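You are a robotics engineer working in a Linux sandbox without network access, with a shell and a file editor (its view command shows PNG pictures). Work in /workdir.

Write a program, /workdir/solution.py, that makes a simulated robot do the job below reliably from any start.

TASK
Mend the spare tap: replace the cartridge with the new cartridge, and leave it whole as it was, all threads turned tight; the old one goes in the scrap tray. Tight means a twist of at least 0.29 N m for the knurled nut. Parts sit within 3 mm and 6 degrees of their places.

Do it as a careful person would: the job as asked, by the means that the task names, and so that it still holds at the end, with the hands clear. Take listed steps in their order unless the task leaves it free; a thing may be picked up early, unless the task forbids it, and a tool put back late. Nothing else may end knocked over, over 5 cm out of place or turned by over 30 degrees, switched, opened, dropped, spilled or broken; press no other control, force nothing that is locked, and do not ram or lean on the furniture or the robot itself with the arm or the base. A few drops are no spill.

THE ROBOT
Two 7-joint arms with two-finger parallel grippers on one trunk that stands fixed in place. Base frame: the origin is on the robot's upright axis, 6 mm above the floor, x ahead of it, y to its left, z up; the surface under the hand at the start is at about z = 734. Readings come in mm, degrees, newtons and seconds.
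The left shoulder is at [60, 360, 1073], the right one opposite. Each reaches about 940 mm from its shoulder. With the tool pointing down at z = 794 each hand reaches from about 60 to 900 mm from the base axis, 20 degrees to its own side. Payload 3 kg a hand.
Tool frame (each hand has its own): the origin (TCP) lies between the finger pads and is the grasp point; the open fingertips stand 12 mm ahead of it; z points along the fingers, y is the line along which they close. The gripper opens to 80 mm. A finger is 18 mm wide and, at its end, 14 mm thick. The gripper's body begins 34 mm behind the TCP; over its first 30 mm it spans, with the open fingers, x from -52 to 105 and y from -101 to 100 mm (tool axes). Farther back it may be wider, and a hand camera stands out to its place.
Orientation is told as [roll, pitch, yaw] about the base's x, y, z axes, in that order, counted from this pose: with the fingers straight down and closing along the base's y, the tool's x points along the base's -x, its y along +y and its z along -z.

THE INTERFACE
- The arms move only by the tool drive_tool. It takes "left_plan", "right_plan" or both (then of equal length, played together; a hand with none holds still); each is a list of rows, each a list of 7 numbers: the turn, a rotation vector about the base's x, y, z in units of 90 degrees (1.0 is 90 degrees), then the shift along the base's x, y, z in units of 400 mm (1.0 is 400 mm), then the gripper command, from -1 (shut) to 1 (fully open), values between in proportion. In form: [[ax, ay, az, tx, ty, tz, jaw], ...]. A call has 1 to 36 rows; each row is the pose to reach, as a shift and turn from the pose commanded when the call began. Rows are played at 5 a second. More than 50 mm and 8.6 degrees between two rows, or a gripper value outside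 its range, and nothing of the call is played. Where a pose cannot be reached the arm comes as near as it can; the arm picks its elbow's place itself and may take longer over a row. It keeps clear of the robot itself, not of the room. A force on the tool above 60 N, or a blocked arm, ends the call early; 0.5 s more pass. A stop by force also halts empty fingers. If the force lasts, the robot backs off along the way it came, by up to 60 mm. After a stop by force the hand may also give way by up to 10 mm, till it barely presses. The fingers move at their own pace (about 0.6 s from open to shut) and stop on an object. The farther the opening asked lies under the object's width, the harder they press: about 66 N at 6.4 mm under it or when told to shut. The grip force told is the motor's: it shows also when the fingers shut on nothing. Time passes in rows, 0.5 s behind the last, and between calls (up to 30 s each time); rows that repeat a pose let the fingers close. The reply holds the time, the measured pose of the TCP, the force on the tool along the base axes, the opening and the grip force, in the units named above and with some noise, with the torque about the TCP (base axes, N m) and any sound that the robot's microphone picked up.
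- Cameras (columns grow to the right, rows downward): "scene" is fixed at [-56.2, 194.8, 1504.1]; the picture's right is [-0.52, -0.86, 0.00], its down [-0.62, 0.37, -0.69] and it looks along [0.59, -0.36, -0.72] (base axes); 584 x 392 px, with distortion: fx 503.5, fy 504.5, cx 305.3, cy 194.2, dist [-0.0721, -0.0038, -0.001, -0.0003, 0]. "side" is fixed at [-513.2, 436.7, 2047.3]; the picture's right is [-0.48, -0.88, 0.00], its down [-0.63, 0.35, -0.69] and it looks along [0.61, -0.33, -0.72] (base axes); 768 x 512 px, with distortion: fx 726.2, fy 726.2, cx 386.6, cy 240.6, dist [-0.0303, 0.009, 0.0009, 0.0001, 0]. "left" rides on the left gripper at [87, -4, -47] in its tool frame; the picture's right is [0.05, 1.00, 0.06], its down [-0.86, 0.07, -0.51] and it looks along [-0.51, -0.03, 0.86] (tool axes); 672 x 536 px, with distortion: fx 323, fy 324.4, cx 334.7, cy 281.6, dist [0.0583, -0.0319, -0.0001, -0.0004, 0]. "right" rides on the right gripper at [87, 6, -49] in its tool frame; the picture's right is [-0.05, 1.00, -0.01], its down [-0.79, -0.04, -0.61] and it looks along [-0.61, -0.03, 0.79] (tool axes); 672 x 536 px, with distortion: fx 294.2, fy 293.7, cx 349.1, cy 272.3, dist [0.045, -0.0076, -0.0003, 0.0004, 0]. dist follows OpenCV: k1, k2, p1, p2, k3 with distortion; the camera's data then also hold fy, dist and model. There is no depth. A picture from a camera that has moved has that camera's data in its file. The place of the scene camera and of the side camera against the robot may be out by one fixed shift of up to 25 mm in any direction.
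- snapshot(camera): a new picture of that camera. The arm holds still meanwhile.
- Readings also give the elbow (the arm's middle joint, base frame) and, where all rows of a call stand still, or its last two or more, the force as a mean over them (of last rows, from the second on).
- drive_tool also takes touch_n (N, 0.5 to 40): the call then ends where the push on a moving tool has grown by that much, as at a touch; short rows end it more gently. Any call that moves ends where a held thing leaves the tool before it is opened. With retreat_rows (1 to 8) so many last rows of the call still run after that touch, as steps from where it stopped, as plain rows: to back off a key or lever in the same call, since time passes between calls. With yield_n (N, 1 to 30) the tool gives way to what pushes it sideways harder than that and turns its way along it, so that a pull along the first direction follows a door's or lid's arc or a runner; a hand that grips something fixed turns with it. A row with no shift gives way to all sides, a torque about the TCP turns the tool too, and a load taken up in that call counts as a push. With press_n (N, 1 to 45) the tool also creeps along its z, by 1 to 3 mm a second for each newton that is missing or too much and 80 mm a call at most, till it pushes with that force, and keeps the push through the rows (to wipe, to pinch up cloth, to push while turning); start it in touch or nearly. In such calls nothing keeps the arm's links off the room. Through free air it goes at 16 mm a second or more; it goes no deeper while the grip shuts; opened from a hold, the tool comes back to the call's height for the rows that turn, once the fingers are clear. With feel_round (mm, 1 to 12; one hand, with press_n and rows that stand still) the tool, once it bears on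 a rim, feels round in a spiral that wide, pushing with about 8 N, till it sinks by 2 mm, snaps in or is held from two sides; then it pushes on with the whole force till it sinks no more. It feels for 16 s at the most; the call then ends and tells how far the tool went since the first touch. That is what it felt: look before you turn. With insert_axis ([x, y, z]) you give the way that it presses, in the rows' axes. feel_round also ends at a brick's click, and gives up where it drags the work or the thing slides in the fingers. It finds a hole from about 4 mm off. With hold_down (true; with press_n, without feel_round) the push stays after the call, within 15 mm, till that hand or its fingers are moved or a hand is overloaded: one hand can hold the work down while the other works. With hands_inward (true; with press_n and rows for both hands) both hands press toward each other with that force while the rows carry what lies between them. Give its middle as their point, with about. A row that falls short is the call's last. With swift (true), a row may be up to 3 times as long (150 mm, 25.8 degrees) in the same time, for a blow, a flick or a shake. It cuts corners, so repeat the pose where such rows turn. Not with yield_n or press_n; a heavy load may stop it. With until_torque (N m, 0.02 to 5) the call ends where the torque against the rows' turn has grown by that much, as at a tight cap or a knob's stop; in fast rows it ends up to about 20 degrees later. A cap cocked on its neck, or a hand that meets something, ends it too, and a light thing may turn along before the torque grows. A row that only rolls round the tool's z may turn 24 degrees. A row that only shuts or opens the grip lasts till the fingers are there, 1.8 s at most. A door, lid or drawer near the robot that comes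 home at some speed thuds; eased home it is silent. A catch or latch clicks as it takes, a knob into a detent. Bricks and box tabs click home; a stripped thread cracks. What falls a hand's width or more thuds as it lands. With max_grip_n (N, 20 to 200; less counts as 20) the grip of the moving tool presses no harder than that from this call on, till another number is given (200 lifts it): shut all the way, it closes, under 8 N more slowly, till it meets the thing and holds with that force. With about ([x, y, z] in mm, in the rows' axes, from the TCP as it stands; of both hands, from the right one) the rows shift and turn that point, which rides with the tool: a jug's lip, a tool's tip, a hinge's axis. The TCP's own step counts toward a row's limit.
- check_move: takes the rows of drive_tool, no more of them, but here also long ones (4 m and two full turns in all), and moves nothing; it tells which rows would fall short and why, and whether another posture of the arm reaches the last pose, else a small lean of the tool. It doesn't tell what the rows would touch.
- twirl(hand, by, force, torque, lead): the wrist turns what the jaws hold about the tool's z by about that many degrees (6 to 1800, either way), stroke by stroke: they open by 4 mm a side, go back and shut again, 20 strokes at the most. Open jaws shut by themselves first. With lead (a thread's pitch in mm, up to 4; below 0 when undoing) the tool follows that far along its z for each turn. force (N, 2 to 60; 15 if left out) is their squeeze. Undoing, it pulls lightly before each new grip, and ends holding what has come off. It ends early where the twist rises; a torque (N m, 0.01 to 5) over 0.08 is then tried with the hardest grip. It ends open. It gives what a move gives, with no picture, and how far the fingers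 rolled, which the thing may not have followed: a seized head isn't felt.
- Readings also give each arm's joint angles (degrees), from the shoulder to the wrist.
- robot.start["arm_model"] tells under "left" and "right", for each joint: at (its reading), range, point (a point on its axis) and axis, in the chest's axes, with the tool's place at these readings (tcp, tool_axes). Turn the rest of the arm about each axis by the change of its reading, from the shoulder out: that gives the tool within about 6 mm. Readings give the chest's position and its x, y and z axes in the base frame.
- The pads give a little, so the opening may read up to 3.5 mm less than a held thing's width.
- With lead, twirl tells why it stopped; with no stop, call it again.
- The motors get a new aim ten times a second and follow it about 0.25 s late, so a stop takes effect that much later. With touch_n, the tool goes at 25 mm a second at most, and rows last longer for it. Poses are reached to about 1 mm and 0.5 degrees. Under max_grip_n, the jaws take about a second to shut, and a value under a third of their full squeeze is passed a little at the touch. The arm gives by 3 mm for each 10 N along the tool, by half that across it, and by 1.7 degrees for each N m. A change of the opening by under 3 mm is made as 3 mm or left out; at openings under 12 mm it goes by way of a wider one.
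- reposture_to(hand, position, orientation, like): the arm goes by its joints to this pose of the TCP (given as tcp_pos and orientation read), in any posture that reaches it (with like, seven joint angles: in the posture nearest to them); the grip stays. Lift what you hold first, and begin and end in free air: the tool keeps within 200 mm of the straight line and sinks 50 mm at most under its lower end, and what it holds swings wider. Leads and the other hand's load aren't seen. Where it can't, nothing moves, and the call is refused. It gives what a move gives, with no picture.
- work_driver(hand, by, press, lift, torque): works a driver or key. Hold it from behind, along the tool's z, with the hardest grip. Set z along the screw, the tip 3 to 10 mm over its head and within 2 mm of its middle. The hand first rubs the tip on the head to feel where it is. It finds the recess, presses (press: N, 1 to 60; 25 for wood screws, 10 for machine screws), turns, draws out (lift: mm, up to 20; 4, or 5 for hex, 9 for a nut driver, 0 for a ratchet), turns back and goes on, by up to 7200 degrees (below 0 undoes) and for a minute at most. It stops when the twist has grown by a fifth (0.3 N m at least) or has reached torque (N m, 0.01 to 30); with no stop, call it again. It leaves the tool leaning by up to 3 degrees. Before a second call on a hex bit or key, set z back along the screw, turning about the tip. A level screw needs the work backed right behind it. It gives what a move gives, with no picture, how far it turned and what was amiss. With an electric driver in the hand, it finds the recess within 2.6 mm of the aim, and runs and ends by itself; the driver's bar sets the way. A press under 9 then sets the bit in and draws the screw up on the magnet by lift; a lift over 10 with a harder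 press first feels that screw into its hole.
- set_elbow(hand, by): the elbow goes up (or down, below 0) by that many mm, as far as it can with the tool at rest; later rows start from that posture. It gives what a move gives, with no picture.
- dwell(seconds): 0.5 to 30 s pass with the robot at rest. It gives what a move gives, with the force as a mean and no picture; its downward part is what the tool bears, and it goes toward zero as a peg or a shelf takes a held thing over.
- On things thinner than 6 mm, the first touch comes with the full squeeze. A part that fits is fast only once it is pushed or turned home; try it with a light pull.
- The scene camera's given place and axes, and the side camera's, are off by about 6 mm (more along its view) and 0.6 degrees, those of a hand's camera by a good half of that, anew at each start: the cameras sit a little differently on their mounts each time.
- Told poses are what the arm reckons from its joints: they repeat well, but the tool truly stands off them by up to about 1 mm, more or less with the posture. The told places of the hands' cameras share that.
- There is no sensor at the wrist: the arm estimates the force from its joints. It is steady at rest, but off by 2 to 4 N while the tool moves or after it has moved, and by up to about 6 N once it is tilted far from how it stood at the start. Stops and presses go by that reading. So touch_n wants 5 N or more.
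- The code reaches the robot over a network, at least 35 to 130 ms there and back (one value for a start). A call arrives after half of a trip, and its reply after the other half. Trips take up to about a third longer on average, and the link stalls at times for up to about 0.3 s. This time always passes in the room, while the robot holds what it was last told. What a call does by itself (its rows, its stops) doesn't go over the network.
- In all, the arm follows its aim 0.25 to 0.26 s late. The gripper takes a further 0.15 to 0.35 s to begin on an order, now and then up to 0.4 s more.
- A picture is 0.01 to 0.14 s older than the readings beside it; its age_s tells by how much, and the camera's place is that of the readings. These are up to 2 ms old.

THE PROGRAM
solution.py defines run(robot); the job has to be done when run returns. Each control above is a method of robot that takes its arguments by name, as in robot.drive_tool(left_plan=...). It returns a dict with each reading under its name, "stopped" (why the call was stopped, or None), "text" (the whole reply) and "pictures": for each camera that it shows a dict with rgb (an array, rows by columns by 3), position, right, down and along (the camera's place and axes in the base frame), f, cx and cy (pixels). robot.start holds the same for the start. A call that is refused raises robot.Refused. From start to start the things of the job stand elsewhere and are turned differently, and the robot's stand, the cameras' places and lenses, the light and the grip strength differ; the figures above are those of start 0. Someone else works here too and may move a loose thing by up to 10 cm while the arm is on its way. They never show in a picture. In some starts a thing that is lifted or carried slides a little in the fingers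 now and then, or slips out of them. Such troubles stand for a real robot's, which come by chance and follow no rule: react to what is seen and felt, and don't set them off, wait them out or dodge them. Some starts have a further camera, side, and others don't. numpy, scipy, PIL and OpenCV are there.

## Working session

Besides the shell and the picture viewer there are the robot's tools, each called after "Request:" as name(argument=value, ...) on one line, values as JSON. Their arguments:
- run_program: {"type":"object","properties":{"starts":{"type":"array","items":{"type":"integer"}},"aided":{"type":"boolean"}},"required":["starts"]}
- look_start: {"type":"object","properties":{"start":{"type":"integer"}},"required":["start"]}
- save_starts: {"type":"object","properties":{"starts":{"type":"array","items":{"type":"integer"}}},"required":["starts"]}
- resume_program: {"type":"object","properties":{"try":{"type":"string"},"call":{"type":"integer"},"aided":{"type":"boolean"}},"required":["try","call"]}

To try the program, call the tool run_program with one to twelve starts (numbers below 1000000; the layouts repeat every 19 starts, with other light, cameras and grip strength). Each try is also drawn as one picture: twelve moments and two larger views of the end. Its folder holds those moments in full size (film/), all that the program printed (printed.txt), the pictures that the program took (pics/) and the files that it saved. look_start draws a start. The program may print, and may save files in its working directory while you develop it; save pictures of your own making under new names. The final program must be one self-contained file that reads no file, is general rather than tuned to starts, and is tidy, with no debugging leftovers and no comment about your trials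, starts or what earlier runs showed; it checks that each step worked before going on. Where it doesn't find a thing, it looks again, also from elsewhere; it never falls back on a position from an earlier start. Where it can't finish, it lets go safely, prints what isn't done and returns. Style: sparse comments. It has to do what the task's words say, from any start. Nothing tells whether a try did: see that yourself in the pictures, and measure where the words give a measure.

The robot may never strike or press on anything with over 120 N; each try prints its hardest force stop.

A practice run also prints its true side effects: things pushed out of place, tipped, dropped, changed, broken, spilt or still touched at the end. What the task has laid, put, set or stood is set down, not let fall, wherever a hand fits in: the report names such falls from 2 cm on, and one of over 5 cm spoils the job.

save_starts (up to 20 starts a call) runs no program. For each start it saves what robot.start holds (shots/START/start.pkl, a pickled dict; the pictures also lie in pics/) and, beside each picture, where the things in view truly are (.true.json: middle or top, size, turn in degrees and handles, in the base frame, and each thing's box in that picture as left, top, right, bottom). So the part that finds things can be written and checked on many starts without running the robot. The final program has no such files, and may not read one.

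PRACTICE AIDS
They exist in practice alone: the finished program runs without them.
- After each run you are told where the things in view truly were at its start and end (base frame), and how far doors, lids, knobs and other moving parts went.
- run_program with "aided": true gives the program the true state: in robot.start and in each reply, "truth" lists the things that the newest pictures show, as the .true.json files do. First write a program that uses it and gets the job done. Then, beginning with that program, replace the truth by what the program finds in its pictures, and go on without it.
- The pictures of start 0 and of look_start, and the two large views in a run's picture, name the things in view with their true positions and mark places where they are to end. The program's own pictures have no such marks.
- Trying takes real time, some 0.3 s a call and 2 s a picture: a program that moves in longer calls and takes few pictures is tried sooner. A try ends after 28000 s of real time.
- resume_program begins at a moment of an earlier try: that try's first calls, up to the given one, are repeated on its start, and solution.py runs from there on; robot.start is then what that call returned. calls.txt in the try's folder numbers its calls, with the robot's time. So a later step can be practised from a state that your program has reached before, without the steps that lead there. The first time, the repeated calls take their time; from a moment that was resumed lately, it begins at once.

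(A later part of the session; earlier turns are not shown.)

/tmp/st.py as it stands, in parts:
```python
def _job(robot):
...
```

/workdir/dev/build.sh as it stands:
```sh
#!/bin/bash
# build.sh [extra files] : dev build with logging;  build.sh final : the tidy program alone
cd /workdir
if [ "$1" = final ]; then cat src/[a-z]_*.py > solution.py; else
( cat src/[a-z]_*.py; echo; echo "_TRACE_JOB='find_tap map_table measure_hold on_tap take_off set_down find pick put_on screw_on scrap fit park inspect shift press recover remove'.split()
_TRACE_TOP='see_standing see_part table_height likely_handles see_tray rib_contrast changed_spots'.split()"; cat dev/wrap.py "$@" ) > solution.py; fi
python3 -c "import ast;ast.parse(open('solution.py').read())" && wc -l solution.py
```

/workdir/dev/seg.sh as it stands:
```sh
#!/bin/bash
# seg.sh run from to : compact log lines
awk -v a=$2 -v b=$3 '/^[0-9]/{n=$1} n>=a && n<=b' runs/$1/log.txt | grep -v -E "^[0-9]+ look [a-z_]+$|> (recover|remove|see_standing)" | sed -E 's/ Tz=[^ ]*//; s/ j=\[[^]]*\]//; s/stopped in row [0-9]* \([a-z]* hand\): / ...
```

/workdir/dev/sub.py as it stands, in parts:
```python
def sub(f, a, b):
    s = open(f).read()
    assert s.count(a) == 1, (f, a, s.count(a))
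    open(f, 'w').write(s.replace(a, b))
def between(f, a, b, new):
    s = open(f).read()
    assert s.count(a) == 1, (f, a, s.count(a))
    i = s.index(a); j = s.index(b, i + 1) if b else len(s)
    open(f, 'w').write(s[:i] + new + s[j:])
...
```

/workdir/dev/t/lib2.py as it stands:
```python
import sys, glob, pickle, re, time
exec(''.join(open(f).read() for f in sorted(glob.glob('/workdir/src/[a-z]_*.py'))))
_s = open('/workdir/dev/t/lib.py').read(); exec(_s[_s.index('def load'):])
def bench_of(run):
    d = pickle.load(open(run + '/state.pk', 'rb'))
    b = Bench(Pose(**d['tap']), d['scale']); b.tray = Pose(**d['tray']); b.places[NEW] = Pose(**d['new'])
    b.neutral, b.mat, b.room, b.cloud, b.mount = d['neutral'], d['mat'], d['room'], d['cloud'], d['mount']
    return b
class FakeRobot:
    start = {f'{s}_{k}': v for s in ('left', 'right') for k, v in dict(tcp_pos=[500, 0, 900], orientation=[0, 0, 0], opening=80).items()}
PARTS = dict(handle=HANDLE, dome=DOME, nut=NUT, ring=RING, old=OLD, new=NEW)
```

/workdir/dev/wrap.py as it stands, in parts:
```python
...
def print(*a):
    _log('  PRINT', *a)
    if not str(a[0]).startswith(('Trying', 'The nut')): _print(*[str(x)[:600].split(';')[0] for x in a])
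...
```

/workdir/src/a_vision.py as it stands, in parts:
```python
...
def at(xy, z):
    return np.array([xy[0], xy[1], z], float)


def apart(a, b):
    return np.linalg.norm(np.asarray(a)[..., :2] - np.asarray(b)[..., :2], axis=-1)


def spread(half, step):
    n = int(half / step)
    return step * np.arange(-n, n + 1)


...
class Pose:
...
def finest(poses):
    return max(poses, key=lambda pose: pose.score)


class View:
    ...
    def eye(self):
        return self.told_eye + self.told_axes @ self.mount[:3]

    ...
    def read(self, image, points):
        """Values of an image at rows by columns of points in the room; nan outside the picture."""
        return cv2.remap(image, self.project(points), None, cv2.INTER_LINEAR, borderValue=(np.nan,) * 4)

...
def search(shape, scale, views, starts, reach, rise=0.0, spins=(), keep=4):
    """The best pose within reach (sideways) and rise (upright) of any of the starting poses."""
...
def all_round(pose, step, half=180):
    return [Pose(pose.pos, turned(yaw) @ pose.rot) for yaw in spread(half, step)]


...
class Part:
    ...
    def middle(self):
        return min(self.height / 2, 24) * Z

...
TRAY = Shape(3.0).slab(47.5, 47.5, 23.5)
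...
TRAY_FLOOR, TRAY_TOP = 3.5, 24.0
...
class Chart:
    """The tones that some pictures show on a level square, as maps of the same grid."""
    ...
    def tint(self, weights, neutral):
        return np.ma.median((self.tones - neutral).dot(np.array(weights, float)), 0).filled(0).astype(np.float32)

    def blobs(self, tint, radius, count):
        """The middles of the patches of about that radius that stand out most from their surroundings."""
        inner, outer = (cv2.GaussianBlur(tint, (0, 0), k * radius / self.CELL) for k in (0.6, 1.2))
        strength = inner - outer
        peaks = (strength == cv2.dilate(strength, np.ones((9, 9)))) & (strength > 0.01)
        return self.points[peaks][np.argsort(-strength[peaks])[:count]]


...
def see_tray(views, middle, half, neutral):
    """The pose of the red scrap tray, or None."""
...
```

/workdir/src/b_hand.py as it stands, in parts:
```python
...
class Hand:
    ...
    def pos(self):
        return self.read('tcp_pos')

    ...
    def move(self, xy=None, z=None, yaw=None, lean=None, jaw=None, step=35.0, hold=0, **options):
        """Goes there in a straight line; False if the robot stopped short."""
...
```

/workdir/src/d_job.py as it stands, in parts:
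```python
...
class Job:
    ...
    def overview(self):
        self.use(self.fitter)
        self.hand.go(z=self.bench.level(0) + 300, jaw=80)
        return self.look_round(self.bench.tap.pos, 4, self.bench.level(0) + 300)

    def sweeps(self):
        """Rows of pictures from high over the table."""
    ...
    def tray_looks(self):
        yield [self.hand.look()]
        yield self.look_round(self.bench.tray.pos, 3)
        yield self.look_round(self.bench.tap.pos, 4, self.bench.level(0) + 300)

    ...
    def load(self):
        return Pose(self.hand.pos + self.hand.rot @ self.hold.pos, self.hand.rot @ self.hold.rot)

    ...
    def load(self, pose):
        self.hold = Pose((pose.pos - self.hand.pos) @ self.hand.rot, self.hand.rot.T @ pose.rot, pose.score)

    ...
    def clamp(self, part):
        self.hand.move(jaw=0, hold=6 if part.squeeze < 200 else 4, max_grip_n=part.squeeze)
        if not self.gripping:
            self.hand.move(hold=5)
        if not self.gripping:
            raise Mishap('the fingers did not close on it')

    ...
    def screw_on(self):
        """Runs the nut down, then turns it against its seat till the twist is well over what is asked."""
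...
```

```bash
cd /workdir && dev/seg.sh 024_start42 166 176 170; echo ....; dev/seg.sh 024_start42 255 290 150 | grep -v measure_hold | cut -c1-150; grep -c . runs/024_start42/calls.txt; sed -n 215,222p runs/024_start42/calls.txt | cut -c1-260
```

```text
166 l park p=[398.5,-108.1,907.0] o=[0.0,0.2,1.3] F=[1.7,-0.9,1.3] w=32.6 g=28 ring:[399,-108,898] y1 t0
167 l park p=[398.6,-108.6,802.7] o=[0.0,0.2,1.2] F=[1.5,0.0,1.7] w=32.6 g=28 ring:[399,-109,793] y1 t0
168 l set_down p=[399.1,-108.7,772.4] o=[-0.1,0.2,1.2] F=[1.2,0.1,-0.1] w=32.6 g=28 ring:[399,-109,763] y1 t0
 > measure_hold = ring<[0.5,-0.3,-13.6] y0.0 s0.53>
170 l set_down p=[398.8,-108.2,752.6] o=[0.0,0.2,1.3] F=[2.6,-1.0,0.9] w=32.6 g=28 TOUCH ring:[399,-108,743] y1 t0
171 l release p=[398.8,-108.2,752.5] o=[0.0,0.2,1.2] F=[2.7,-0.9,0.6] w=54.6 g=0
173 l release p=[398.6,-108.1,797.6] o=[0.0,0.2,1.3] F=[2.0,0.7,-0.2] w=54.6 g=0
 > set_down 738.53 = 
 > park = 
174 l on_tap p=[398.9,-108.3,923.4] o=[0.0,0.2,1.3] F=[1.5,-0.5,0.5] w=54.6 g=0
175 l on_tap p=[483.5,20.2,923.1] o=[0.0,-0.1,-3.3] F=[0.8,-0.6,0.6] w=54.6 g=0
176 l on_tap p=[483.7,20.5,914.4] o=[0.1,-0.1,-3.1] F=[0.7,0.2,0.6] w=54.6 g=0
....
255 l put_on p=[484.0,19.0,884.9] o=[0.0,0.3,-85.2] F=[3.8,0.0,-0.2] w=8.8 g=36 TOUCH new:[482,19,858] y5 t1
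257 l put_on p=[483.1,19.4,884.9] o=[0.0,-0.2,-85.1] F=[5.6,-0.8,-6.2] w=8.8 g=37 new:[482,20,858] y5 t1
258 l put_on p=[483.0,19.6,886.0] o=[-0.1,0.0,-90.5] F=[3.0,-1.1,-4.4] w=8.8 g=37 new:[482,20,859] y0 t1
259 l put_on p=[483.8,19.2,884.5] o=[-0.1,0.0,-90.5] F=[3.9,-1.6,-1.2] w=8.8 g=37 TOUCH new:[482,20,858] y0 t1
261 l put_on p=[482.8,19.9,884.8] o=[0.3,-0.4,-90.4] F=[6.0,-3.6,-6.4] w=8.8 g=37
262 l put_on p=[482.3,19.9,885.9] o=[0.2,-0.2,-98.4] F=[3.6,1.3,-2.3] w=8.8 g=37 new:[481,20,859] y-8 t1
263 l put_on p=[483.8,19.6,884.7] o=[0.1,-0.3,-98.5] F=[4.3,-0.7,-0.2] w=8.8 g=37 TOUCH new:[482,20,858] y-9 t1
265 l put_on p=[483.1,19.5,884.9] o=[0.0,0.1,-98.5] F=[4.3,-1.3,-6.3] w=8.8 g=37
 !! put_on Mishap('it did not go on')
 PRINT Trying to fit the new: it did not go on.
266 l release p=[483.0,19.5,884.9] o=[0.0,0.1,-98.5] F=[2.0,0.5,0.7] w=30.8 g=0 new:[482,20,858] y-8 t1
267 l release p=[481.8,20.0,932.7] o=[0.0,0.1,-98.5] F=[1.5,-0.7,0.6] w=30.8 g=0
268 l on_tap p=[482.1,20.4,923.4] o=[-0.4,0.3,-3.1] F=[1.0,-0.1,0.2] w=30.8 g=0
269 l on_tap p=[482.5,19.9,914.7] o=[-0.2,0.2,-3.2] F=[1.2,-0.4,0.3] w=30.8 g=0
 > on_tap new = <[483.5,20.1,819.8] y-3.2 s0.20> dz 15.7
271 l grasp p=[482.5,20.0,914.8] o=[-0.2,0.2,-3.2] F=[1.2,-0.3,0.4] w=30.8 g=0
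272 l grasp p=[483.1,20.2,913.9] o=[0.2,0.0,-3.2] F=[1.7,-1.0,0.0] w=30.8 g=0
273 l grasp p=[483.2,19.9,883.8] o=[0.2,0.0,-3.2] F=[1.5,-0.7,0.5] w=30.8 g=0
274 l clamp p=[483.1,19.9,883.6] o=[0.3,0.0,-3.6] F=[1.5,-0.6,0.2] w=9.2 g=37
275 l take_off p=[483.2,20.1,912.0] o=[0.2,0.0,-3.2] F=[0.6,-0.4,-0.2] w=8.8 g=37 new:[482,20,886] y-3 t1
276 l take_off p=[483.1,20.2,911.7] o=[0.2,0.0,-3.2] F=[0.5,-0.3,-0.2] w=8.8 g=37
 > take_off new <[483.5,20.1,819.8] y-3.2 s0.20> = 
279 l park p=[570.2,53.5,903.8] o=[-0.1,0.1,1.0] F=[2.0,-0.1,0.7] w=8.8 g=37 new:[569,54,879] y1 t1
280 l park p=[569.1,53.2,850.0] o=[0.0,0.0,0.9] F=[1.8,-0.8,0.2] w=8.8 g=37 new:[568,53,824] y1 t1
281 l set_down p=[569.0,53.2,820.2] o=[0.0,0.0,1.0] F=[0.8,-0.9,-0.3] w=8.8 g=37 new:[568,53,795] y1 t1
283 l set_down p=[569.4,53.5,801.4] o=[0.0,0.1,1.0] F=[-0.1,0.5,1.0] w=8.8 g=37 TOUCH new:[568,53,776] y1 t0
284 l release p=[569.4,53.6,801.4] o=[0.0,0.1,1.0] F=[0.2,0.2,0.2] w=30.8 g=0
286 l release p=[569.1,53.5,846.1] o=[0.0,0.1,1.0] F=[1.3,-0.3,0.4] w=30.8 g=0
 > set_down 738.53 = 
 > park = 
287 l sightings p=[569.5,52.7,923.7] o=[-0.2,-0.2,1.5] F=[0.9,-0.9,0.6] w=30.8 g=0
 > find new = <[569.4,53.1,738.5] y90.7 s0.57> 
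289 l find_rib p=[569.4,53.2,923.2] o=[-0.1,0.1,-163.7] F=[1.6,0.0,-0.1] w=30.8 g=0
290 l find_rib p=[569.2,52.8,923.5] o=[0.0,0.2,-179.1] F=[0.9,1.2,1.1] w=30.8 g=0
723
215 382.0 s drive_tool
216 382.1 s snapshot
217 383.8 s drive_tool
218 384.6 s drive_tool
219 386.8 s drive_tool
220 386.9 s snapshot
221 388.4 s drive_tool
222 389.4 s drive_tool
```

```bash
cd /workdir && dev/seg.sh 024_start42 177 186 170; echo ....; dev/seg.sh 024_start42 290 322 150 | cut -c1-150; for r in runs/024_*; do echo -n "$r "; awk '/> pick  new/{f=1} f&&/TOUCH/{n++} /> put_on/&&f{print n; exit}' $r/log.txt; done | tr '\n' ' '
```

```text
 > on_tap old = <[483.5,20.1,803.7] y-3.2 s0.31> dz -0.4
178 l grasp p=[483.7,20.5,914.4] o=[0.1,-0.1,-3.1] F=[0.7,0.1,0.7] w=30.4 g=0
179 l grasp p=[483.3,19.9,866.8] o=[0.1,-0.1,-3.1] F=[1.2,1.3,0.8] w=30.4 g=0
180 l clamp p=[483.4,20.1,867.0] o=[0.2,-0.1,-3.1] F=[1.4,2.1,0.8] w=8.8 g=37 old:[482,20,842] y-3 t0
181 l take_off p=[482.8,20.8,892.7] o=[0.1,-0.1,-3.1] F=[1.3,0.0,0.3] w=8.8 g=37 old:[482,21,867] y-3 t1
182 l take_off p=[484.1,20.4,904.3] o=[0.1,-0.1,-3.1] F=[1.3,-0.1,-1.1] w=8.8 g=38 old:[483,20,879] y-3 t1
 > measure_hold = old<[-0.1,-0.6,-63.5] y0.3 s0.30>
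 > take_off old <[483.5,20.1,803.7] y-3.2 s0.31> = 
185 l park p=[500.3,-142.3,905.3] o=[-0.2,-0.1,1.3] F=[1.4,-0.6,0.0] w=8.8 g=37 old:[499,-143,880] y1 t1
186 l park p=[500.1,-142.1,854.8] o=[-0.1,-0.2,1.3] F=[0.6,0.4,0.1] w=8.8 g=37 old:[499,-142,829] y1 t1
....
290 l find_rib p=[569.2,52.8,923.5] o=[0.0,0.2,-179.1] F=[0.9,1.2,1.1] w=30.8 g=0
 > rib_contrast <[570.0,52.7,738.5] y-179.3 s0.58> 0.97 [4.699999809265137,-0.0,-0.20000000298023224] = -0.15 
292 l find_rib p=[569.4,53.2,923.1] o=[-0.1,-0.3,-89.0] F=[1.2,0.4,0.0] w=30.8 g=0
 > rib_contrast <[570.0,52.9,738.5] y-89.3 s0.55> 0.97 [4.699999809265137,-0.0,-0.20000000298023224] = -0.33 
294 l find_rib p=[569.5,53.3,923.5] o=[-0.1,-0.3,1.0] F=[1.1,-1.4,0.5] w=30.8 g=0
 > rib_contrast <[569.5,53.1,738.5] y0.7 s0.52> 0.97 [4.699999809265137,-0.0,-0.20000000298023224] = 1.11 
296 l pick p=[569.4,53.0,847.4] o=[-0.1,-0.2,0.9] F=[1.7,0.8,0.7] w=30.8 g=0
298 l grasp p=[569.6,53.1,847.6] o=[-0.1,-0.3,0.9] F=[1.8,0.6,0.7] w=30.8 g=0
299 l grasp p=[569.5,53.1,802.4] o=[-0.1,-0.2,0.9] F=[1.5,0.1,0.8] w=30.8 g=0
300 l clamp p=[569.5,53.1,802.5] o=[-0.1,-0.3,0.9] F=[1.5,-0.1,0.8] w=8.8 g=37
301 l pick p=[569.5,52.8,832.7] o=[-0.1,-0.2,0.9] F=[1.1,-0.8,-1.2] w=8.8 g=37 new:[568,52,806] y1 t0
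 > pick new = 
302 l put_on p=[568.7,52.4,905.9] o=[-0.1,-0.2,0.9] F=[1.1,-0.7,1.1] w=8.8 g=37 new:[568,52,879] y1 t0
303 l put_on p=[484.5,19.9,905.6] o=[0.1,0.1,-2.9] F=[1.5,-0.4,-0.3] w=8.8 g=37 new:[483,20,879] y-3 t0
 > measure_hold = new<[0.9,-0.4,-65.2] y0.4 s0.35>
305 l put_on p=[483.0,20.6,899.2] o=[-0.1,-0.3,-3.4] F=[0.8,-0.6,0.3] w=8.8 g=37 new:[482,21,873] y-3 t0
306 l put_on p=[483.2,20.5,899.3] o=[-0.1,-0.3,-3.4] F=[1.0,-0.4,0.0] w=8.8 g=37 new:[482,20,873] y-3 t0
307 l put_on p=[483.4,19.8,884.0] o=[0.0,-0.4,-3.4] F=[2.4,-1.0,-0.4] w=8.8 g=37 TOUCH new:[482,20,858] y-3 t0
 > measure_hold = new<[0.2,-0.1,-64.4] y-0.3 s0.34>
309 l put_on p=[483.2,20.1,884.3] o=[0.1,-0.2,-3.4] F=[5.1,-2.7,-7.0] w=8.8 g=37
310 l put_on p=[483.3,20.9,884.8] o=[-0.2,0.2,-5.3] F=[3.2,-1.9,-6.0] w=8.8 g=37 new:[482,21,858] y-5 t1
311 l put_on p=[483.8,20.4,883.5] o=[-0.2,0.2,-5.3] F=[1.5,0.0,-0.4] w=8.8 g=37 TOUCH new:[483,20,857] y-5 t0
 > measure_hold = new<[-0.2,-0.3,-64.1] y0.0 s0.34>
313 l put_on p=[482.8,20.5,883.7] o=[0.0,-0.4,-5.3] F=[4.5,-2.7,-7.3] w=8.8 g=38 new:[482,21,857] y-5 t0
314 l put_on p=[483.7,20.1,884.5] o=[0.4,0.3,-0.8] F=[2.1,0.4,-5.2] w=8.8 g=38 new:[482,20,858] y-1 t1
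315 l put_on p=[484.8,19.4,884.1] o=[0.3,0.3,-0.7] F=[0.9,-0.1,0.7] w=8.8 g=38 TOUCH new:[483,20,857] y-1 t1
 > measure_hold = new<[-0.3,0.1,-64.9] y-0.3 s0.36>
317 l put_on p=[483.7,20.7,884.0] o=[-0.3,-0.5,-0.8] F=[3.3,-1.0,-6.3] w=8.8 g=37 new:[482,21,858] y-1 t0
318 l put_on p=[483.4,21.4,884.8] o=[-0.5,-0.6,-3.0] F=[2.5,-2.2,-6.8] w=8.8 g=37 new:[482,21,858] y-3 t1
319 l put_on p=[483.9,21.0,883.7] o=[-0.5,-0.5,-3.1] F=[3.1,-2.9,-2.9] w=8.8 g=37 TOUCH new:[483,21,857] y-3 t1
 > measure_hold = new<[0.0,-0.2,-65.1] y0.3 s0.34>
321 l put_on p=[484.1,21.5,884.0] o=[0.0,0.0,-3.2] F=[3.9,-4.2,-7.3] w=8.8 g=37
322 l put_on p=[483.9,21.2,884.1] o=[0.2,-0.1,-3.1] F=[4.5,-1.5,-8.1] w=8.8 g=37
runs/024_start33  runs/024_start34 2 runs/024_start35 1 runs/024_start36  runs/024_start37 2 runs/024_start38 1 runs/024_start39 1 runs/024_start40 1 runs/024_start41  runs/024_start42 runs/024_start43 1 runs/024_start44 1 
```

```bash
cd /workdir && cat dev/embed.py; ls dev/*.py; cat dev/x.py | head -30; for r in runs/020_* runs/024_*; do python3 - $r <<'E'
import sys,re
L=open(sys.argv[1]+'/log.txt').read().split('\n')
m=re.search(r'True <\[.*, (\S+)\] y.*scale (\S+)', '\n'.join(L)); z0,s=float(m[1]),float(m[2])
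out=[];f=0
for l in L:
    if '> pick  new' in l: f=1
    if f and 'TOUCH' in l: out.append(round(float(re.search(r'p=\[[^,]*,[^,]*,([^\]]*)',l)[1])-z0-s*(67.5+66),1))
    if f and ('> put_on' in l or '!! put_on' in l): f=0; out.append('|')
print(sys.argv[1][-2:],*out[:5],end=';  ')
E
done
```

```text
"""embed.py run : prints code for _job(robot), a Job with that run's survey restored"""
import sys, zlib, base64
b = base64.b85encode(zlib.compress(open(sys.argv[1] + '/state.pk', 'rb').read())).decode()
print(f'''
def _job(robot):
    import zlib, base64
    d = _pk.loads(zlib.decompress(base64.b85decode({b!r})))
    j = Job(robot); b = j.bench = Bench(Pose(**d['tap']), d['scale']); b.tray = Pose(**d['tray']); b.places[NEW] = Pose(**d['new'])
    b.neutral, b.mat, b.room, b.cloud = d['neutral'], d['mat'], d['room'], d['cloud']; j.hand.mount[:] = d['mount']
    j.hand.aim[3] = j.hand.nearest_yaw(j.hand.pos, j.hand.aim[3])
    return j
''')
dev/a1.py
dev/base.py
dev/drops.py
dev/e1.py
dev/e2.py
dev/e3.py
dev/e4.py
dev/e5.py
dev/e6.py
dev/e7.py
dev/e8.py
dev/embed.py
dev/ev.py
dev/events.py
dev/hand.py
dev/mont.py
dev/sub.py
dev/v0.py
dev/wrap.py
dev/x.py
def _run(robot):
    job = _job(robot)
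    hand = job.hand; hand.jaw = 0
    def show(t): print(t, hand.reached.round(0), hand.read('joint angles').round(0), hand.read('elbow').round(0), hand.reply['time'])
    hand.move(z=1080); show('up')
    hand.reply = robot.set_elbow(hand='left', by=200); show('elbow'); print(hand.reply['text'][:200])
    like = hand.read('joint angles'); like[[0, 1, 2, 4]] = -bearing(hand.pos[:2] - hand.shoulder), 0, 0, 0
    hand.reply = robot.reposture_to(hand='left', position=hand.aim[:3].tolist(), orientation=hand.aim[:2:-1].tolist(), like=like.tolist()); show('repost'); print(hand.reply['text'][:200])
    hand.aim = hand.reached
    for xy in ((484, 21), (544, -30), (558, 65), (570, 20), (402, 86), (484, 21), (501, -141), (484, 21)):
        low, high = hand.yaw_range(xy)
        yaws = np.linspace(low + 25, high - 25, 3)
        order = 1 if abs(yaws[0] - hand.yaw) < abs(yaws[-1] - hand.yaw) else -1
        for yaw in yaws[::order]:
            hand.move(xy, 1000, yaw, hold=1); show('look')
15 0.7 |;  16 |;  17 0.5 |;  18 19.0 -0.6 |;  19 0.1 |;  20 |;  21 0.1 |;  22 -0.4 |;  23;  24 1.1 |;  25 0.3 |;  26 0.0 |;  33 |;  34 | 0.0 |;  35 0.3 |;  36 |;  37 18.1 -0.7 |;  38 0.4 |;  39 -0.7 |;  40 -0.2 |;  41 |;  42 21.4 16.3 17.5 17.0 16.2;  43 0.3 |;  44 -0.5 |;  
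```

```bash
cd /workdir && cat > dev/x.py <<'E'
def _run(robot):
    job = _job(robot)
    hand = job.hand; hand.jaw = 0
    out = []
    z = hand.aim[2] - 6
    for k in range(19):
        z -= 2
        ok = hand.move(z=z, step=2, hold=2)
        out.append(f"{z:.0f}:{hand.pos[2]:.1f}/{hand.push:.0f}" + '!' * (not ok))
        if hand.push > 48: break
    print(' '.join(out)); out = []
    for k in range(16):
        z += 3
        ok = hand.move(z=z, step=2, hold=2)
        out.append(f"{z:.0f}:{hand.pos[2]:.1f}/{hand.push:.0f}" + '!' * (not ok))
    print(' '.join(out))
E
python3 dev/embed.py runs/024_start42 > /tmp/st.py; dev/build.sh /tmp/st.py dev/x.py
```

```text
1583 solution.py
```

Request:
resume_program(try="024_start42", call=306, aided=true)

```text
start 42: the program ran to its end; ended at 546 s after 35 calls; force stops 0; side effects: mx cartridge is still touched; picture: runs/025_start42/film.png
truly, at the start (base frame, mm): new cartridge middle [545.0, 134.0, 776.0], turned 140.0 degrees; cover dome middle [484.0, 20.0, 839.0], turned -93.0 degrees; mixer handle middle [452.0, 22.0, 879.0], turned -93.0 degrees; scrap top [501.0, -143.0, 743.0], turned -86.0 degrees; pink soap bottle middle [624.0, -304.0, 788.0], turned -88.0 degrees; scrap tray middle [501.0, -143.0, 751.0], turned -86.0 degrees; palm brush middle [475.0, -293.0, 776.0], turned -131.0 degrees; green soap bottle middle [651.0, -405.0, 788.0], turned -88.0 degrees; spare tap leaflet middle [810.0, 36.0, 871.0], turned -88.0 degrees; pink pump head middle [496.0, -410.0, 749.0], turned -101.0 degrees
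truly, at the end (base frame, mm): new cartridge middle [482.0, 21.0, 877.0], turned -93.0 degrees; thrust ring middle [399.0, -108.0, 743.0], turned -89.0 degrees; knurled nut middle [373.0, 108.0, 756.0], turned 135.0 degrees; cover dome middle [580.0, -18.0, 762.0], turned -147.0 degrees; mixer handle middle [435.0, 161.0, 755.0], turned -147.0 degrees; cartridge middle [499.0, -142.0, 780.0], turned -89.0 degrees; scrap top [501.0, -143.0, 743.0], turned -86.0 degrees; scrap tray middle [501.0, -143.0, 751.0], turned -86.0 degrees; spare tap leaflet middle [810.0, 36.0, 871.0], turned -88.0 degrees; palm brush middle [475.0, -293.0, 776.0], turned -131.0 degrees; pink soap bottle middle [624.0, -304.0, 788.0], turned -88.0 degrees; drip grid middle [417.0, -519.0, 749.0], turned -88.0 degrees; cream gift box right inner wall middle [415.0, 421.0, 740.0], turned to 0.0 degrees (shut 90.0, open 0.0); cream gift box right lid wing middle [605.0, 420.0, 740.0], turned to 0.0 degrees (shut 90.0, open 0.0)
truly, parts that move: cream gift box right inner wall turns from 90 (shut) to 0 (open) degrees: 0 at the start, 0 to 0 on the way, 0 at the end; cream gift box right wall top turns from 90 (shut) to 0 (open) degrees: 0 at the start, 0 to 0 on the way, 0 at the end; cream gift box right back ear turns from 90 (shut) to 0 (open) degrees: 0 at the start, 0 to 0 on the way, 0 at the end; cream gift box right outer wall turns from 90 (shut) to 0 (open) degrees: -0 at the start, -0 to -0 on the way, -0 at the end; cream gift box right lid wing turns from 90 (shut) to 0 (open) degrees: 0 at the start, 0 to 0 on the way, 0 at the end; cream gift box right front ear turns from 90 (shut) to 0 (open) degrees: -0 at the start, -0 to -0 on the way, -0 at the end; cream gift box lid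 turns from 90 (shut) to 0 (open) degrees: -0 at the start, -0 to -0 on the way, -0 at the end; cream gift box back wall turns from 90 (shut) to 0 (open) degrees: -0 at the start, -0 to -0 on the way, -0 at the end
891:890.6/0 889:889.3/0 887:888.3/4 885:888.3/7 883:887.6/9 881:887.1/12 879:886.2/16 877:885.5/18 875:884.9/21 873:883.9/23 871:882.3/24 869:880.3/25 867:879.2/24 865:876.4/24 863:874.3/23 861:873.0/23 859:870.1/23 857:868.3/24 855:868.2/29
858:868.1/23 861:868.1/16 864:868.1/9 867:868.1/3 870:868.1/-3 873:868.5/-9 876:871.6/-9 879:873.8/-9 882:877.1/-10 885:880.4/-10 888:886.1/-6 891:890.7/0 894:894.0/0 897:896.5/-0 900:899.9/-0 903:903.4/-0
calls 35 t 545.8 cpu 0
```

```bash
cd /workdir && grep -E "old:|tray:|> (scrap|shift|find  old|park)" runs/024_start36/log.txt | sed -E 's/ t=.*g=[0-9]*//; s/, /,/g' | sed -n '1,200p' | awk 'NR<6 || NR>8' | cut -c1-110 | tail -42;  dev/seg.sh 024_start36 418 423 250; echo; dev/seg.sh 024_start41 323 328 260
```

```text
  > park  =  
65 look on_tap nut:[575,-39,849] y-2 t0 old:[574,-39,854] y-2 t0
  > park  =  
  > park  =  
  > park  =  
176 l park old:[601,-177,837] y2 t0
178 l set_down old:[601,-177,807] y2 t0
179 look measure_hold old:[600,-177,807] y2 t0
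180 l set_down stopped in row 12 (left hand): TOUCH old:[601,-178,787] y2 t0 tray:[609,-188,755] y3 t0
  > park  =  
  > find  old cartridge = <[602.2,-177.9,746.2] y-95.5 s0.35> 
  > scrap  =  
  > find  old cartridge = <[602.7,-177.1,746.2] y0.7 s0.39> 
370 r clamp old:[601,-177,787] y2 t0
371 r lift old:[601,-177,818] y2 t0
390 r park old:[601,-177,967] y2 t0
391 r park old:[510,-141,968] y125 t0
392 r park old:[510,-141,834] y125 t0
393 r set_down old:[510,-141,804] y125 t0
395 r set_down stopped in row 11 (right hand): TOUCH old:[510,-141,783] y125 t0
  > park  [0.00 0.00] None =  
  > shift  old cartridge =  
  > find  old cartridge = <[509.5,-139.7,742.5] y-150.0 s0.29> 
414 l clamp old:[510,-140,784] y120 t0
415 l lift old:[515,-150,812] y120 t0
420 l park old:[515,-150,968] y120 t1
421 l park left hand out of reach,approached as far as the arm can: row 8 (row 8: the arm is stretched; short 
  PRINT Trying to see that the old cartridge is still in the tray: the left arm was stopped on its way.
426 l park old:[571,-172,968] y177 t1
427 l park old:[599,-185,968] y-157 t1
428 l park old:[600,-184,837] y-157 t1
429 l set_down old:[600,-184,808] y-157 t1
431 l set_down stopped in row 12 (left hand): TOUCH old:[600,-184,787] y-157 t1
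432 l release old:[599,-184,787] y-157 t0
  > park  [-20.00 0.00] =  
  > find  old cartridge = <[597.9,-184.5,746.2] y-155.8 s0.42> 
  > scrap  =  
420 l park p=[514.9,-149.2,996.3] o=[0.0,-20.0,120.3] F=[0.0,-1.1,-1.6] w=9.5 g=56 old:[515,-150,968] y120 t1
421 l park p=[570.4,-171.4,995.0] o=[-0.3,-19.9,176.7] F=[0.5,0.2,-0.8] w=9.5 g=56 left hand out of reach,approached as far as the arm can: row 8 (row 8: the arm is stretched; short by 6.0 mm old:[571,-171,966] y177 t1
 !! park [-20.00 0.00] None Mishap('the left arm was stopped on its way')
 PRINT Trying to see that the old is still in the tray: the left arm was stopped on its way.

323 l release p=[432.7,-207.4,758.8] o=[-0.2,60.0,-149.3] F=[-1.1,1.1,0.3] w=68.2 g=0 nut:[433,-207,748] y51 t0
324 l release p=[398.8,-227.7,781.6] o=[-0.2,60.0,-149.3] F=[-1.1,0.1,-1.2] w=68.2 g=0
 > set_down 730.66 = 
 > park [60.00 0.00] None = 
 > shift nut = 
325 l sightings p=[398.9,-227.6,918.3] o=[0.4,60.1,-148.8] F=[-1.3,2.1,-1.6] w=68.2 g=0
326 l sightings p=[407.1,-220.4,917.7] o=[0.3,43.5,-99.4] F=[-0.1,0.2,-1.2] w=68.2 g=0 left hand out of reach,approached as far as the arm can: row 9 (row 9: the arm is stretched; short by 2.0 mm 
 !! find nut Mishap('the left arm was stopped on its way')
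 PRINT Trying to fit the nut: the left arm was stopped on its way.
327 l recover p=[407.3,-220.1,918.1] o=[-0.1,0.2,-99.4] F=[-0.7,0.3,-0.9] w=79.9 g=0
328 l recover p=[406.6,-220.0,957.8] o=[-0.1,0.2,-99.4] F=[0.0,0.8,-0.1] w=79.9 g=0
```

```bash
cd /workdir && for r in runs/020_* runs/023_* runs/024_*; do echo -n "${r: -2} "; grep -E "> (find |measure_hold)" $r/log.txt | sed -E 's/.*(handle|dome|nut|ring|old|new).* s(0\.[0-9]+)>.*/\1 \2/' | awk '{if(!($1 in m)||$2<m[$1])m[$1]=$2} END{printf "h%s d%s n%s r%s o%s w%s; ", m["handle"],m["dome"],m["nut"],m["ring"],m["old"],m["new"]}' | sed 's/0\././g'; done; echo; ls runs/024_start37/*.pkl | sed -n '1,200p' | xargs -n1 basename | grep -E "^3" | tr '\n' ' '
```

```text
15 h.00 d.48 n.59 r.47 o.31 w.37; 16 h.37 d.43 n.56 r.48 o.27 w.34; 17 h.34 d.40 n.58 r.62 o.33 w.38; 18 h.35 d.38 n.55 r.60 o.31 w.35; 19 h.38 d.34 n.63 r.51 o.31 w.36; 20 h.23 d.40 n.56 r.49 o.30 w.39; 21 h.38 d.44 n.60 r.59 o.30 w.40; 22 h.41 d.41 n.67 r.61 o.30 w.42; 23 h.39 d.48 n.59 r.56 o.29 w; 24 h.38 d.38 n.40 r.27 o.27 w.38; 25 h.31 d.38 n.66 r.53 o.29 w.39; 26 h.40 d.46 n.63 r.54 o.30 w.43; 23 h.27 d.37 n.39 r.52 o.29 w.36; 26 h.42 d.26 n.42 r.58 o.30 w.45; 27 h.34 d.45 n.61 r.61 o.30 w.30; 28 h.38 d.51 n.65 r.55 o.28 w; 29 h.38 d.47 n.53 r.56 o.23 w; 30 h.36 d.49 n.63 r o w; 31 h.36 d.53 n.48 r.62 o.25 w.47; 32 h.37 d.47 n.55 r.50 o.30 w.38; 33 h.31 d.43 n.62 r.52 o.28 w.39; 34 h.36 d.43 n.66 r.59 o.30 w.30; 35 h.38 d.49 n.55 r.45 o.31 w.39; 36 h.34 d.44 n.63 r.60 o.27 w.41; 37 h.31 d.31 n.52 r.47 o.24 w.38; 38 h.37 d.42 n.64 r.44 o.32 w.31; 39 h.34 d.34 n.60 r.46 o.32 w.41; 40 h.39 d.37 n.57 r.55 o.31 w.38; 41 h.36 d.43 n.43 r.43 o.25 w.40; 42 h.38 d.48 n.58 r.53 o.30 w.31; 43 h.34 d.47 n.59 r.55 o.25 w.38; 44 h.31 d.45 n.58 r.56 o.30 w.36; 
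316_on_tap.pkl 319_sightings.pkl 321_inspect.pkl 323_inspect.pkl 325_inspect.pkl 328_pick.pkl 337_measure_hold.pkl 345_on_tap.pkl 348_sightings.pkl 350_pick.pkl 361_on_tap.pkl 363_on_tap.pkl 365_on_tap.pkl 368_overview.pkl 370_overview.pkl 372_overview.pkl 374_overview.pkl 376_inspect.pkl 378_inspect.pkl 380_inspect.pkl 382_sightings.pkl 384_pick.pkl 391_measure_hold.pkl 395_measure_hold.pkl 
```

```bash
cd /workdir && awk '/^[0-9]/{n=$1} /see_tray|> find  old/{print n, $0}' runs/024_start36/log.txt | sed -E 's/\[ *\] .*= / /; s/, /,/g' | cut -c1-140; ls runs/024_start36/*.pkl | xargs -n1 basename | grep -E "^3[4-9]" | tr '\n' ' '; cat dev/mont.py
```

```text
39   > see_tray  <[607.1,-187.2,742.5] y2.5 s0.50> 
177   > see_tray  <[608.2,-187.2,742.5] y2.5 s0.51> 
185   > find  old cartridge = <[602.2,-177.9,746.2] y-95.5 s0.35> 
186   > see_tray  <[608.4,-187.3,742.5] y2.4 s0.59> 
357   > find  old cartridge = <[602.7,-177.1,746.2] y0.7 s0.39> 
358   > see_tray  <[195.1,-496.4,742.5] y37.9 s0.26> 
403   > find  old cartridge = <[509.5,-139.7,742.5] y-150.0 s0.29> 
404   > see_tray  <[608.6,-188.8,742.5] y2.4 s0.37> 
436   > find  old cartridge = <[597.9,-184.5,746.2] y-155.8 s0.42> 
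437   > see_tray  <[608.3,-185.9,742.5] y2.1 s0.59> 
355_on_tap.pkl 357_sightings.pkl 358_tray_looks.pkl 394_measure_hold.pkl 397_shake_off.pkl #!/usr/bin/env python3
"""mont.py out cols scale [crop l,t,r,b | -] [rot] files..."""
import sys, pickle, numpy as np, cv2
out, cols, sc, crop = sys.argv[1], int(sys.argv[2]), float(sys.argv[3]), sys.argv[4]
fs = sys.argv[5:]
flip = fs[0] == 'rot'
if flip: fs = fs[1:]
ims = []
for f in fs:
    if f.endswith('pkl'):
        d = pickle.load(open(f, 'rb'))
        im = cv2.imdecode(d['png'], 1) if 'png' in d else d['rgb'][..., ::-1]
    else: im = cv2.imread(f)
    if crop != '-':
        l, t, r, b = map(int, crop.split(',')); im = im[t:b, l:r]
    if flip: im = im[::-1, ::-1]
    im = cv2.resize(np.ascontiguousarray(im), None, fx=sc, fy=sc, interpolation=cv2.INTER_CUBIC if sc > 1 else cv2.INTER_AREA)
    cv2.putText(im, '/'.join(f.split('/')[-2:])[:-4][-28:], (3, 12), 0, 0.4, (0, 255, 255), 1)
    ims.append(im)
h = max(i.shape[0] for i in ims); w = max(i.shape[1] for i in ims)
W = np.zeros((h * ((len(ims) + cols - 1) // cols), w * cols, 3), np.uint8)
for i, im in enumerate(ims): W[i // cols * h:i // cols * h + im.shape[0], i % cols * w:i % cols * w + im.shape[1]] = im
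cv2.imwrite(out, W)
```

```bash
cd /workdir && python3 dev/mont.py my/m.png 2 0.7 - rot runs/024_start36/186_tray_looks.pkl runs/024_start36/358_tray_looks.pkl; cat > /tmp/t.py <<'E'
exec(open('/workdir/dev/t/lib2.py').read())
run='runs/024_start36'; b=bench_of(run)
for n in (186,358):
    v=load(f'{run}/{n}_tray_looks.pkl',b.mount)
    chart = Chart([v], b.tap.pos + 12 * Z, 450); red = chart.tint((0, 1, 0), b.neutral)
    for spot in chart.blobs(np.clip(red - 0.35, 0, 0.5), 50, 3):
        starts = all_round(Pose(at(spot, b.tap.pos[2]), np.eye(3)), 3, 45)
        pose = finest(search(TRAY, scale, [v], starts, 20, spins=[Z], keep=2) for scale in 1 + spread(0.05, 0.025))
        inside = abs((chart.points - pose.pos) @ pose.rot)[..., :2].max(-1) < 42
        print(n, spot.round(), pose.pos.round(), round(pose.score,2), (red[inside] > 0.43).mean().round(2), np.median(red[inside]).round(2))
E
python3 /tmp/t.py; cat runs/02[034]*/log.txt | grep see_tray | sed -E 's/.* s(0\.[0-9]+)>.*/\1/; s/.*see_tray.*/none/' | sort | uniq -c | awk '{printf "%s:%s ", $2, $1}'
```

```text
186 [ 608. -207.  755.] [ 608. -187.  743.] 0.59 0.76 0.65
186 [ 815. -414.  755.] [ 830. -412.  743.] 0.23 0.71 0.5
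186 [611.  51. 755.] [592.  54. 743.] 0.19 0.17 0.16
358 [ 206. -489.  755.] [ 195. -496.  743.] 0.26 0.69 0.55
358 [ 614. -222.  755.] [ 609. -204.  743.] 0.35 0.36 0.38
358 [ 608. -162.  755.] [ 614. -183.  743.] 0.47 0.35 0.39
0.26:1 0.27:2 0.37:5 0.39:1 0.41:1 0.42:1 0.48:4 0.49:4 0.50:3 0.51:5 0.52:7 0.53:2 0.54:13 0.55:6 0.56:4 0.57:6 0.58:3 0.59:6 0.60:5 0.61:6 0.62:1 0.63:4 0.64:2 0.65:4 0.66:1 0.67:4 0.68:5 0.70:3 0.71:3 0.72:1 0.73:1 0.74:4 0.75:2 0.76:3 none:8 
```

View /workdir/my/m.png

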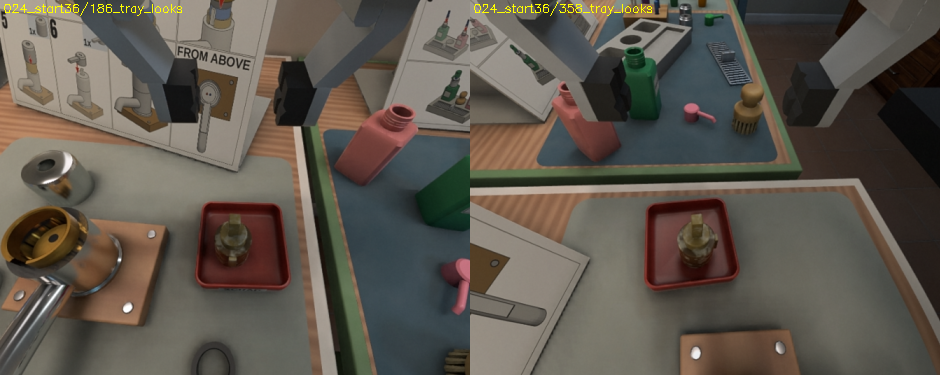

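```bash
cd /workdir && python3 - <<'E'
exec(open('/workdir/dev/sub.py').read())
between(V, "def see_tray(", "def blue_spots", '''def see_tray(views, middle, neutral, last):
    """The pose of the red scrap tray, or None."""
    chart = Chart(views, middle + TRAY_TOP / 2 * Z, 450)
    red = cv2.morphologyEx(chart.tint((0, 1, 0), neutral), cv2.MORPH_CLOSE, np.ones((13, 13)))
    for spot in [last.pos] * 1 if False else chain([last.pos] if last else [], chart.blobs(np.clip(red - 0.35, 0, 0.5), 50, 4)):
        starts = all_round(Pose(at(spot, middle[2]), np.eye(3)), 3, 45)
        pose = finest(search(TRAY, scale, views, starts, 26, spins=[Z], keep=2) for scale in 1 + spread(0.05, 0.025))
        inside = abs((chart.points - pose.pos) @ pose.rot)[..., :2].max(-1) < 42
        if pose.score > 0.3 and (red[inside] > 0.43).mean() > 0.4:
            yield pose


''')
E
sed -n '/^def see_tray/,/^def blue/p' src/a_vision.py | head -3; grep -H -E "see_tray.*s0\.(2|3)" runs/02[034]*/log.txt | sed -E 's/:.*= / /' | cut -c6-; cat dev/sub.py
```

```text
def see_tray(views, middle, neutral, last):
    """The pose of the red scrap tray, or None."""
    chart = Chart(views, middle + TRAY_TOP / 2 * Z, 450)
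020_start17/log.txt <[603.6, -196.5, 744.2] y-1.6 s0.37> 
023_start28/log.txt <[555.4, -42.8, 738.5] y3.5 s0.27> 
023_start29/log.txt <[591.7, -53.4, 733.7] y-28.4 s0.27> 
023_start29/log.txt <[564.9, -30.2, 733.7] y-1.1 s0.37> 
023_start29/log.txt <[565.3, -49.6, 733.7] y-0.9 s0.37> 
023_start29/log.txt <[564.6, -53.1, 733.7] y-1.3 s0.39> 
023_start31/log.txt <[371.8, 55.4, 735.5] y31.4 s0.37> 
024_start36/log.txt <[195.1, -496.4, 742.5] y37.9 s0.26> 
024_start36/log.txt <[608.6, -188.8, 742.5] y2.4 s0.37> 
def sub(f, a, b):
    s = open(f).read()
    assert s.count(a) == 1, (f, a, s.count(a))
    open(f, 'w').write(s.replace(a, b))
def between(f, a, b, new):
    s = open(f).read()
    assert s.count(a) == 1, (f, a, s.count(a))
    i = s.index(a); j = s.index(b, i + 1) if b else len(s)
    open(f, 'w').write(s[:i] + new + s[j:])
H, B, J, V = ('/workdir/src/' + n for n in ('b_hand.py', 'c_bench.py', 'd_job.py', 'a_vision.py'))
```

```bash
cd /workdir && python3 - <<'E'
exec(open('/workdir/dev/sub.py').read())
between(V, "def see_tray(", "def blue_spots", '''def see_tray(views, middle, neutral):
    """The likeliest pose of the red scrap tray."""
    chart = Chart(views, middle + TRAY_TOP / 2 * Z, 450)
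    red = cv2.morphologyEx(chart.tint((0, 1, 0), neutral), cv2.MORPH_CLOSE, np.ones((15, 15)))
    poses = [Pose(middle, np.eye(3))]
    for spot in chart.blobs(np.clip(red - 0.35, 0, 0.5), 50, 4):
        starts = all_round(Pose(at(spot, middle[2]), np.eye(3)), 3, 45)
        pose = finest(search(TRAY, scale, views, starts, 26, spins=[Z], keep=2) for scale in 1 + spread(0.05, 0.025))
        inside = abs((chart.points - pose.pos) @ pose.rot)[..., :2].max(-1) < 42
        if (red[inside] > 0.43).mean() > 0.4:
            poses.append(pose)
    return finest(poses)


''')
E
cat > dev/t/tray.py <<'E'
exec(open('/workdir/dev/t/lib2.py').read())
res=[]; t0=time.time()
for run in sys.argv[1:]:
    b=bench_of(run)
    groups=[[f] for f in sorted(glob.glob(run+'/*tray_looks.pkl'))[:12]]+[sorted(glob.glob(run+'/*sweeps.pkl'))[:4]+sorted(glob.glob(run+'/*overview.pkl'))[:4]]
    for g in groups:
        vs=[load(f,b.mount) for f in g]; p=see_tray(vs,b.tap.pos,b.neutral); t=vs[-1].d['truth']['tray']
        res.append((round(p.score,2),round(float(apart(p.pos,t['centre'])),1),run[5:]+g[-1][len(run):-4],len(g)))
good=sorted(r for r in res if r[1]<4); bad=sorted((r for r in res if r[1]>=4),reverse=True)
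print(len(good),good[:6]); print(len(bad),bad[:8]); print(min(r for r in res if r[3]>1),(time.time()-t0)/len(res))
E
(python3 dev/t/tray.py runs/020_* runs/024_start3* & python3 dev/t/tray.py runs/023_* runs/024_start4*; wait) | sed 's/np.float64//g'
```

```text
55 [((0.42), 1.2, '024_start43/039_overview', 8), ((0.44), 2.6, '023_start29/386_tray_looks', 1), ((0.48), 0.9, '024_start44/039_overview', 8), ((0.48), 2.7, '024_start41/039_overview', 8), ((0.49), 1.5, '023_start32/174_tray_looks', 1), ((0.5), 0.7, '024_start41/166_tray_looks', 1)]
9 [((0.43), 29.7, '023_start31/379_tray_looks', 1), ((0.37), 148.9, '023_start27/295_tray_looks', 1), ((0.28), 33.2, '023_start29/293_tray_looks', 1), ((0.27), 36.3, '023_start28/434_tray_looks', 1), (0.0, 160.7, '023_start28/504_tray_looks', 1), (0.0, 160.7, '023_start28/414_tray_looks', 1), (0.0, 160.7, '023_start28/337_tray_looks', 1), (0.0, 133.3, '023_start29/522_tray_looks', 1)]
((0.42), 1.2, '024_start43/039_overview', 8) 5.14817875623703
74 [((0.37), 0.9, '024_start36/404_tray_looks', 1), ((0.41), 1.9, '024_start38/041_overview', 8), ((0.47), 1.1, '020_start18/175_tray_looks', 1), ((0.48), 3.5, '020_start16/040_overview', 8), ((0.49), 0.8, '024_start38/169_tray_looks', 1), ((0.49), 2.2, '020_start24/039_overview', 8)]
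0 []
((0.41), 1.9, '024_start38/041_overview', 8) 5.555080835883682
```

```bash
cd /workdir && cat > dev/stats.py <<'E'
import sys,re
for r in sys.argv[1:]:
    T=open(r+'/log.txt').read(); L=T.split('\n')
    s=float(re.search(r'scale (\S+)',T)[1]); g=max(int(x) for x in re.findall(r' l clamp.* g=(\d+)',T))
    tz=[float(x) for x in re.findall(r' l screw_on.* Tz=(\S+)',T)]
    sl=[round(-float(m[1])-e,1) if (m:=re.search(r'measure_hold  =  '+n+r'<\[[^,]*,[^,]*,([^\]]*)',T)) else None for n,e in (('handle',18*s),('dome',48*s if 0 else max(37*s,64.9*s-30)),('old cartridge',66*s))]
    pr=[];cur=[]
    for l in L:
        if ' l press' in l: cur.append(float(re.search(r'F=\[[^,]*,[^,]*,([^\]]*)',l)[1]))
        if '> press' in l: pr.append(l.split()[2][0]+str(round(max(cur))));cur=[]
    print(r[-3:],f's{s:.2f} g{g}','strokes',len(re.findall(r' l unscrew',T)),'slid',*sl,'press',*pr,'Tz',*[round(x,2) for x in tz[-7:]])
E
python3 dev/stats.py runs/020_* runs/024_*
```

```text
t15 s0.97 g36 strokes 13 slid -0.1 -0.1 -0.3 press h36 Tz 0.47 -0.14 0.16 0.23 0.26 0.29 0.97
t16 s0.99 g36 strokes 16 slid 0.8 0.4 -1.7 press d17 h37 Tz 0.44 0.45 0.45 0.41 0.41 0.58 0.46
t17 s1.05 g46 strokes 19 slid -0.1 -0.1 -2.0 press d43 h41 Tz -0.14 -0.2 0.11 0.53 0.63 0.69 0.61
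t18 s0.93 g47 strokes 20 slid 0.5 0.8 -0.0 press h32 Tz -0.06 -0.73 0.15 0.47 0.55 0.69 0.89
t19 s1.00 g46 strokes 16 slid 0.2 14.2 -1.0 press h37 Tz 0.08 0.16 -0.14 0.26 0.38 0.36 1.14
t20 s1.00 g37 strokes 19 slid 0.7 0.4 -2.5 press d27 h31 Tz -0.12 0.31 0.28 0.26 0.29 0.61 0.93
t21 s1.03 g38 strokes 20 slid 0.5 0.8 -1.9 press d21 h28 Tz 0.07 -0.08 0.0 0.59 0.78 0.78 0.71
t22 s0.99 g54 strokes 17 slid 0.3 0.1 -0.0 press d42 h17 Tz 0.22 -0.07 -0.08 0.2 0.07 0.5 1.19
t23 s0.97 g52 strokes 21 slid -0.3 -0.3 -0.4 press Tz
t24 s0.98 g68 strokes 17 slid -0.7 -0.7 -1.9 press h32 Tz 0.12 0.07 0.03 0.4 0.53 0.53 1.02
t25 s1.06 g50 strokes 16 slid -0.7 -0.4 -2.8 press d42 h14 Tz -0.12 -0.05 0.15 0.24 0.1 0.63 0.79
t26 s1.00 g65 strokes 16 slid 0.6 0.3 -0.6 press Tz -0.08 -0.11 0.08 0.06 0.1 0.38 1.08
t33 s0.92 g42 strokes 17 slid -1.5 -0.5 -0.8 press d34 h34 Tz 0.12 0.14 -0.23 -0.01 0.58 0.62 0.53
t34 s0.98 g56 strokes 13 slid 0.0 0.5 0.3 press d40 Tz 0.58 0.58 0.57 0.55 0.55 0.66 1.28
t35 s0.98 g62 strokes 16 slid -0.3 -0.8 -0.3 press d31 h44 Tz 0.17 0.27 0.15 0.31 0.47 0.71 1.03
t36 s1.06 g56 strokes 19 slid -0.1 -0.3 0.0 press d28 h24 Tz 0.05 -0.02 0.07 0.17 -0.08 0.42 0.81
t37 s0.93 g43 strokes 20 slid -1.0 -1.1 -0.7 press h31 Tz 0.05 -0.13 0.28 0.57 0.59 0.75 0.61
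t38 s1.00 g40 strokes 16 slid -0.8 -0.5 4.6 press d30 h12 Tz 0.06 0.42 0.39 0.42 0.34 0.75 0.63
t39 s0.99 g64 strokes 19 slid -0.7 -0.1 -2.3 press d24 h41 Tz -0.06 -0.19 -0.23 0.12 0.2 0.24 0.9
t40 s1.03 g48 strokes 20 slid 0.6 1.5 -1.0 press d26 h22 Tz 0.07 0.09 0.03 0.03 -0.01 0.46 1.15
t41 s0.99 g62 strokes 17 slid -0.4 0.4 0.0 press d13 h30 Tz 0.26 0.41 0.36 0.47 0.5 0.61 1.38
t42 s0.97 g37 strokes 24 slid 0.1 10.7 -0.6 press Tz
t43 s0.98 g52 strokes 17 slid -1.2 -0.7 -2.2 press Tz 0.49 0.49 0.44 0.41 0.32 0.64 1.33
t44 s1.06 g52 strokes 16 slid -0.5 0.4 0.5 press d37 h27 Tz 0.56 0.6 0.62 0.66 0.65 0.7 1.09
```

```bash
cd /workdir && for r in 024_start42 020_start19; do grep -B5 -m1 "measure_hold  =  dome" runs/$r/log.txt | sed -E 's/ Tz=[^ ]*//; s/ j=\[[^]]*\]//; s/ o=\[[^]]*\]//; s/, /,/g' | cut -c1-170; done
```

```text
63 l grasp t=113.0 p=[483.7,20.6,850.9] F=[1.3,-0.7,1.4] w=72.8 g=0
64 l clamp t=115.0 p=[483.7,20.3,851.1] F=[1.4,-0.5,1.2] w=50.8 g=36
65 l take_off t=118.0 p=[483.5,20.0,879.3] F=[1.1,0.1,0.3] w=50.6 g=36 heard: pop dome:[483,20,857] y-3 t0
66 l take_off t=119.6 p=[483.1,20.2,928.0] F=[0.9,-0.6,0.5] w=50.6 g=36 dome:[483,20,905] y-3 t0
67 look measure_hold
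  > measure_hold  =  dome<[0.5,-0.3,-46.6] y-0.1 s0.48>
65 l grasp t=120.5 p=[448.2,-40.7,851.3] F=[-0.4,1.7,1.8] w=74.2 g=0
66 l clamp t=122.7 p=[448.2,-40.5,851.3] F=[-0.5,1.6,1.9] w=52.4 g=45
67 l take_off t=125.7 p=[448.3,-40.2,879.1] F=[-1.7,2.5,-1.9] w=52.1 g=43 heard: pop dome:[448,-40,852] y7 t0
68 l take_off t=127.2 p=[448.2,-40.7,930.9] F=[-1.2,1.1,-0.2] w=52.1 g=42 dome:[448,-41,903] y7 t0
69 look measure_hold
  > measure_hold  =  dome<[-0.3,-0.1,-51.2] y0.3 s0.47>
```

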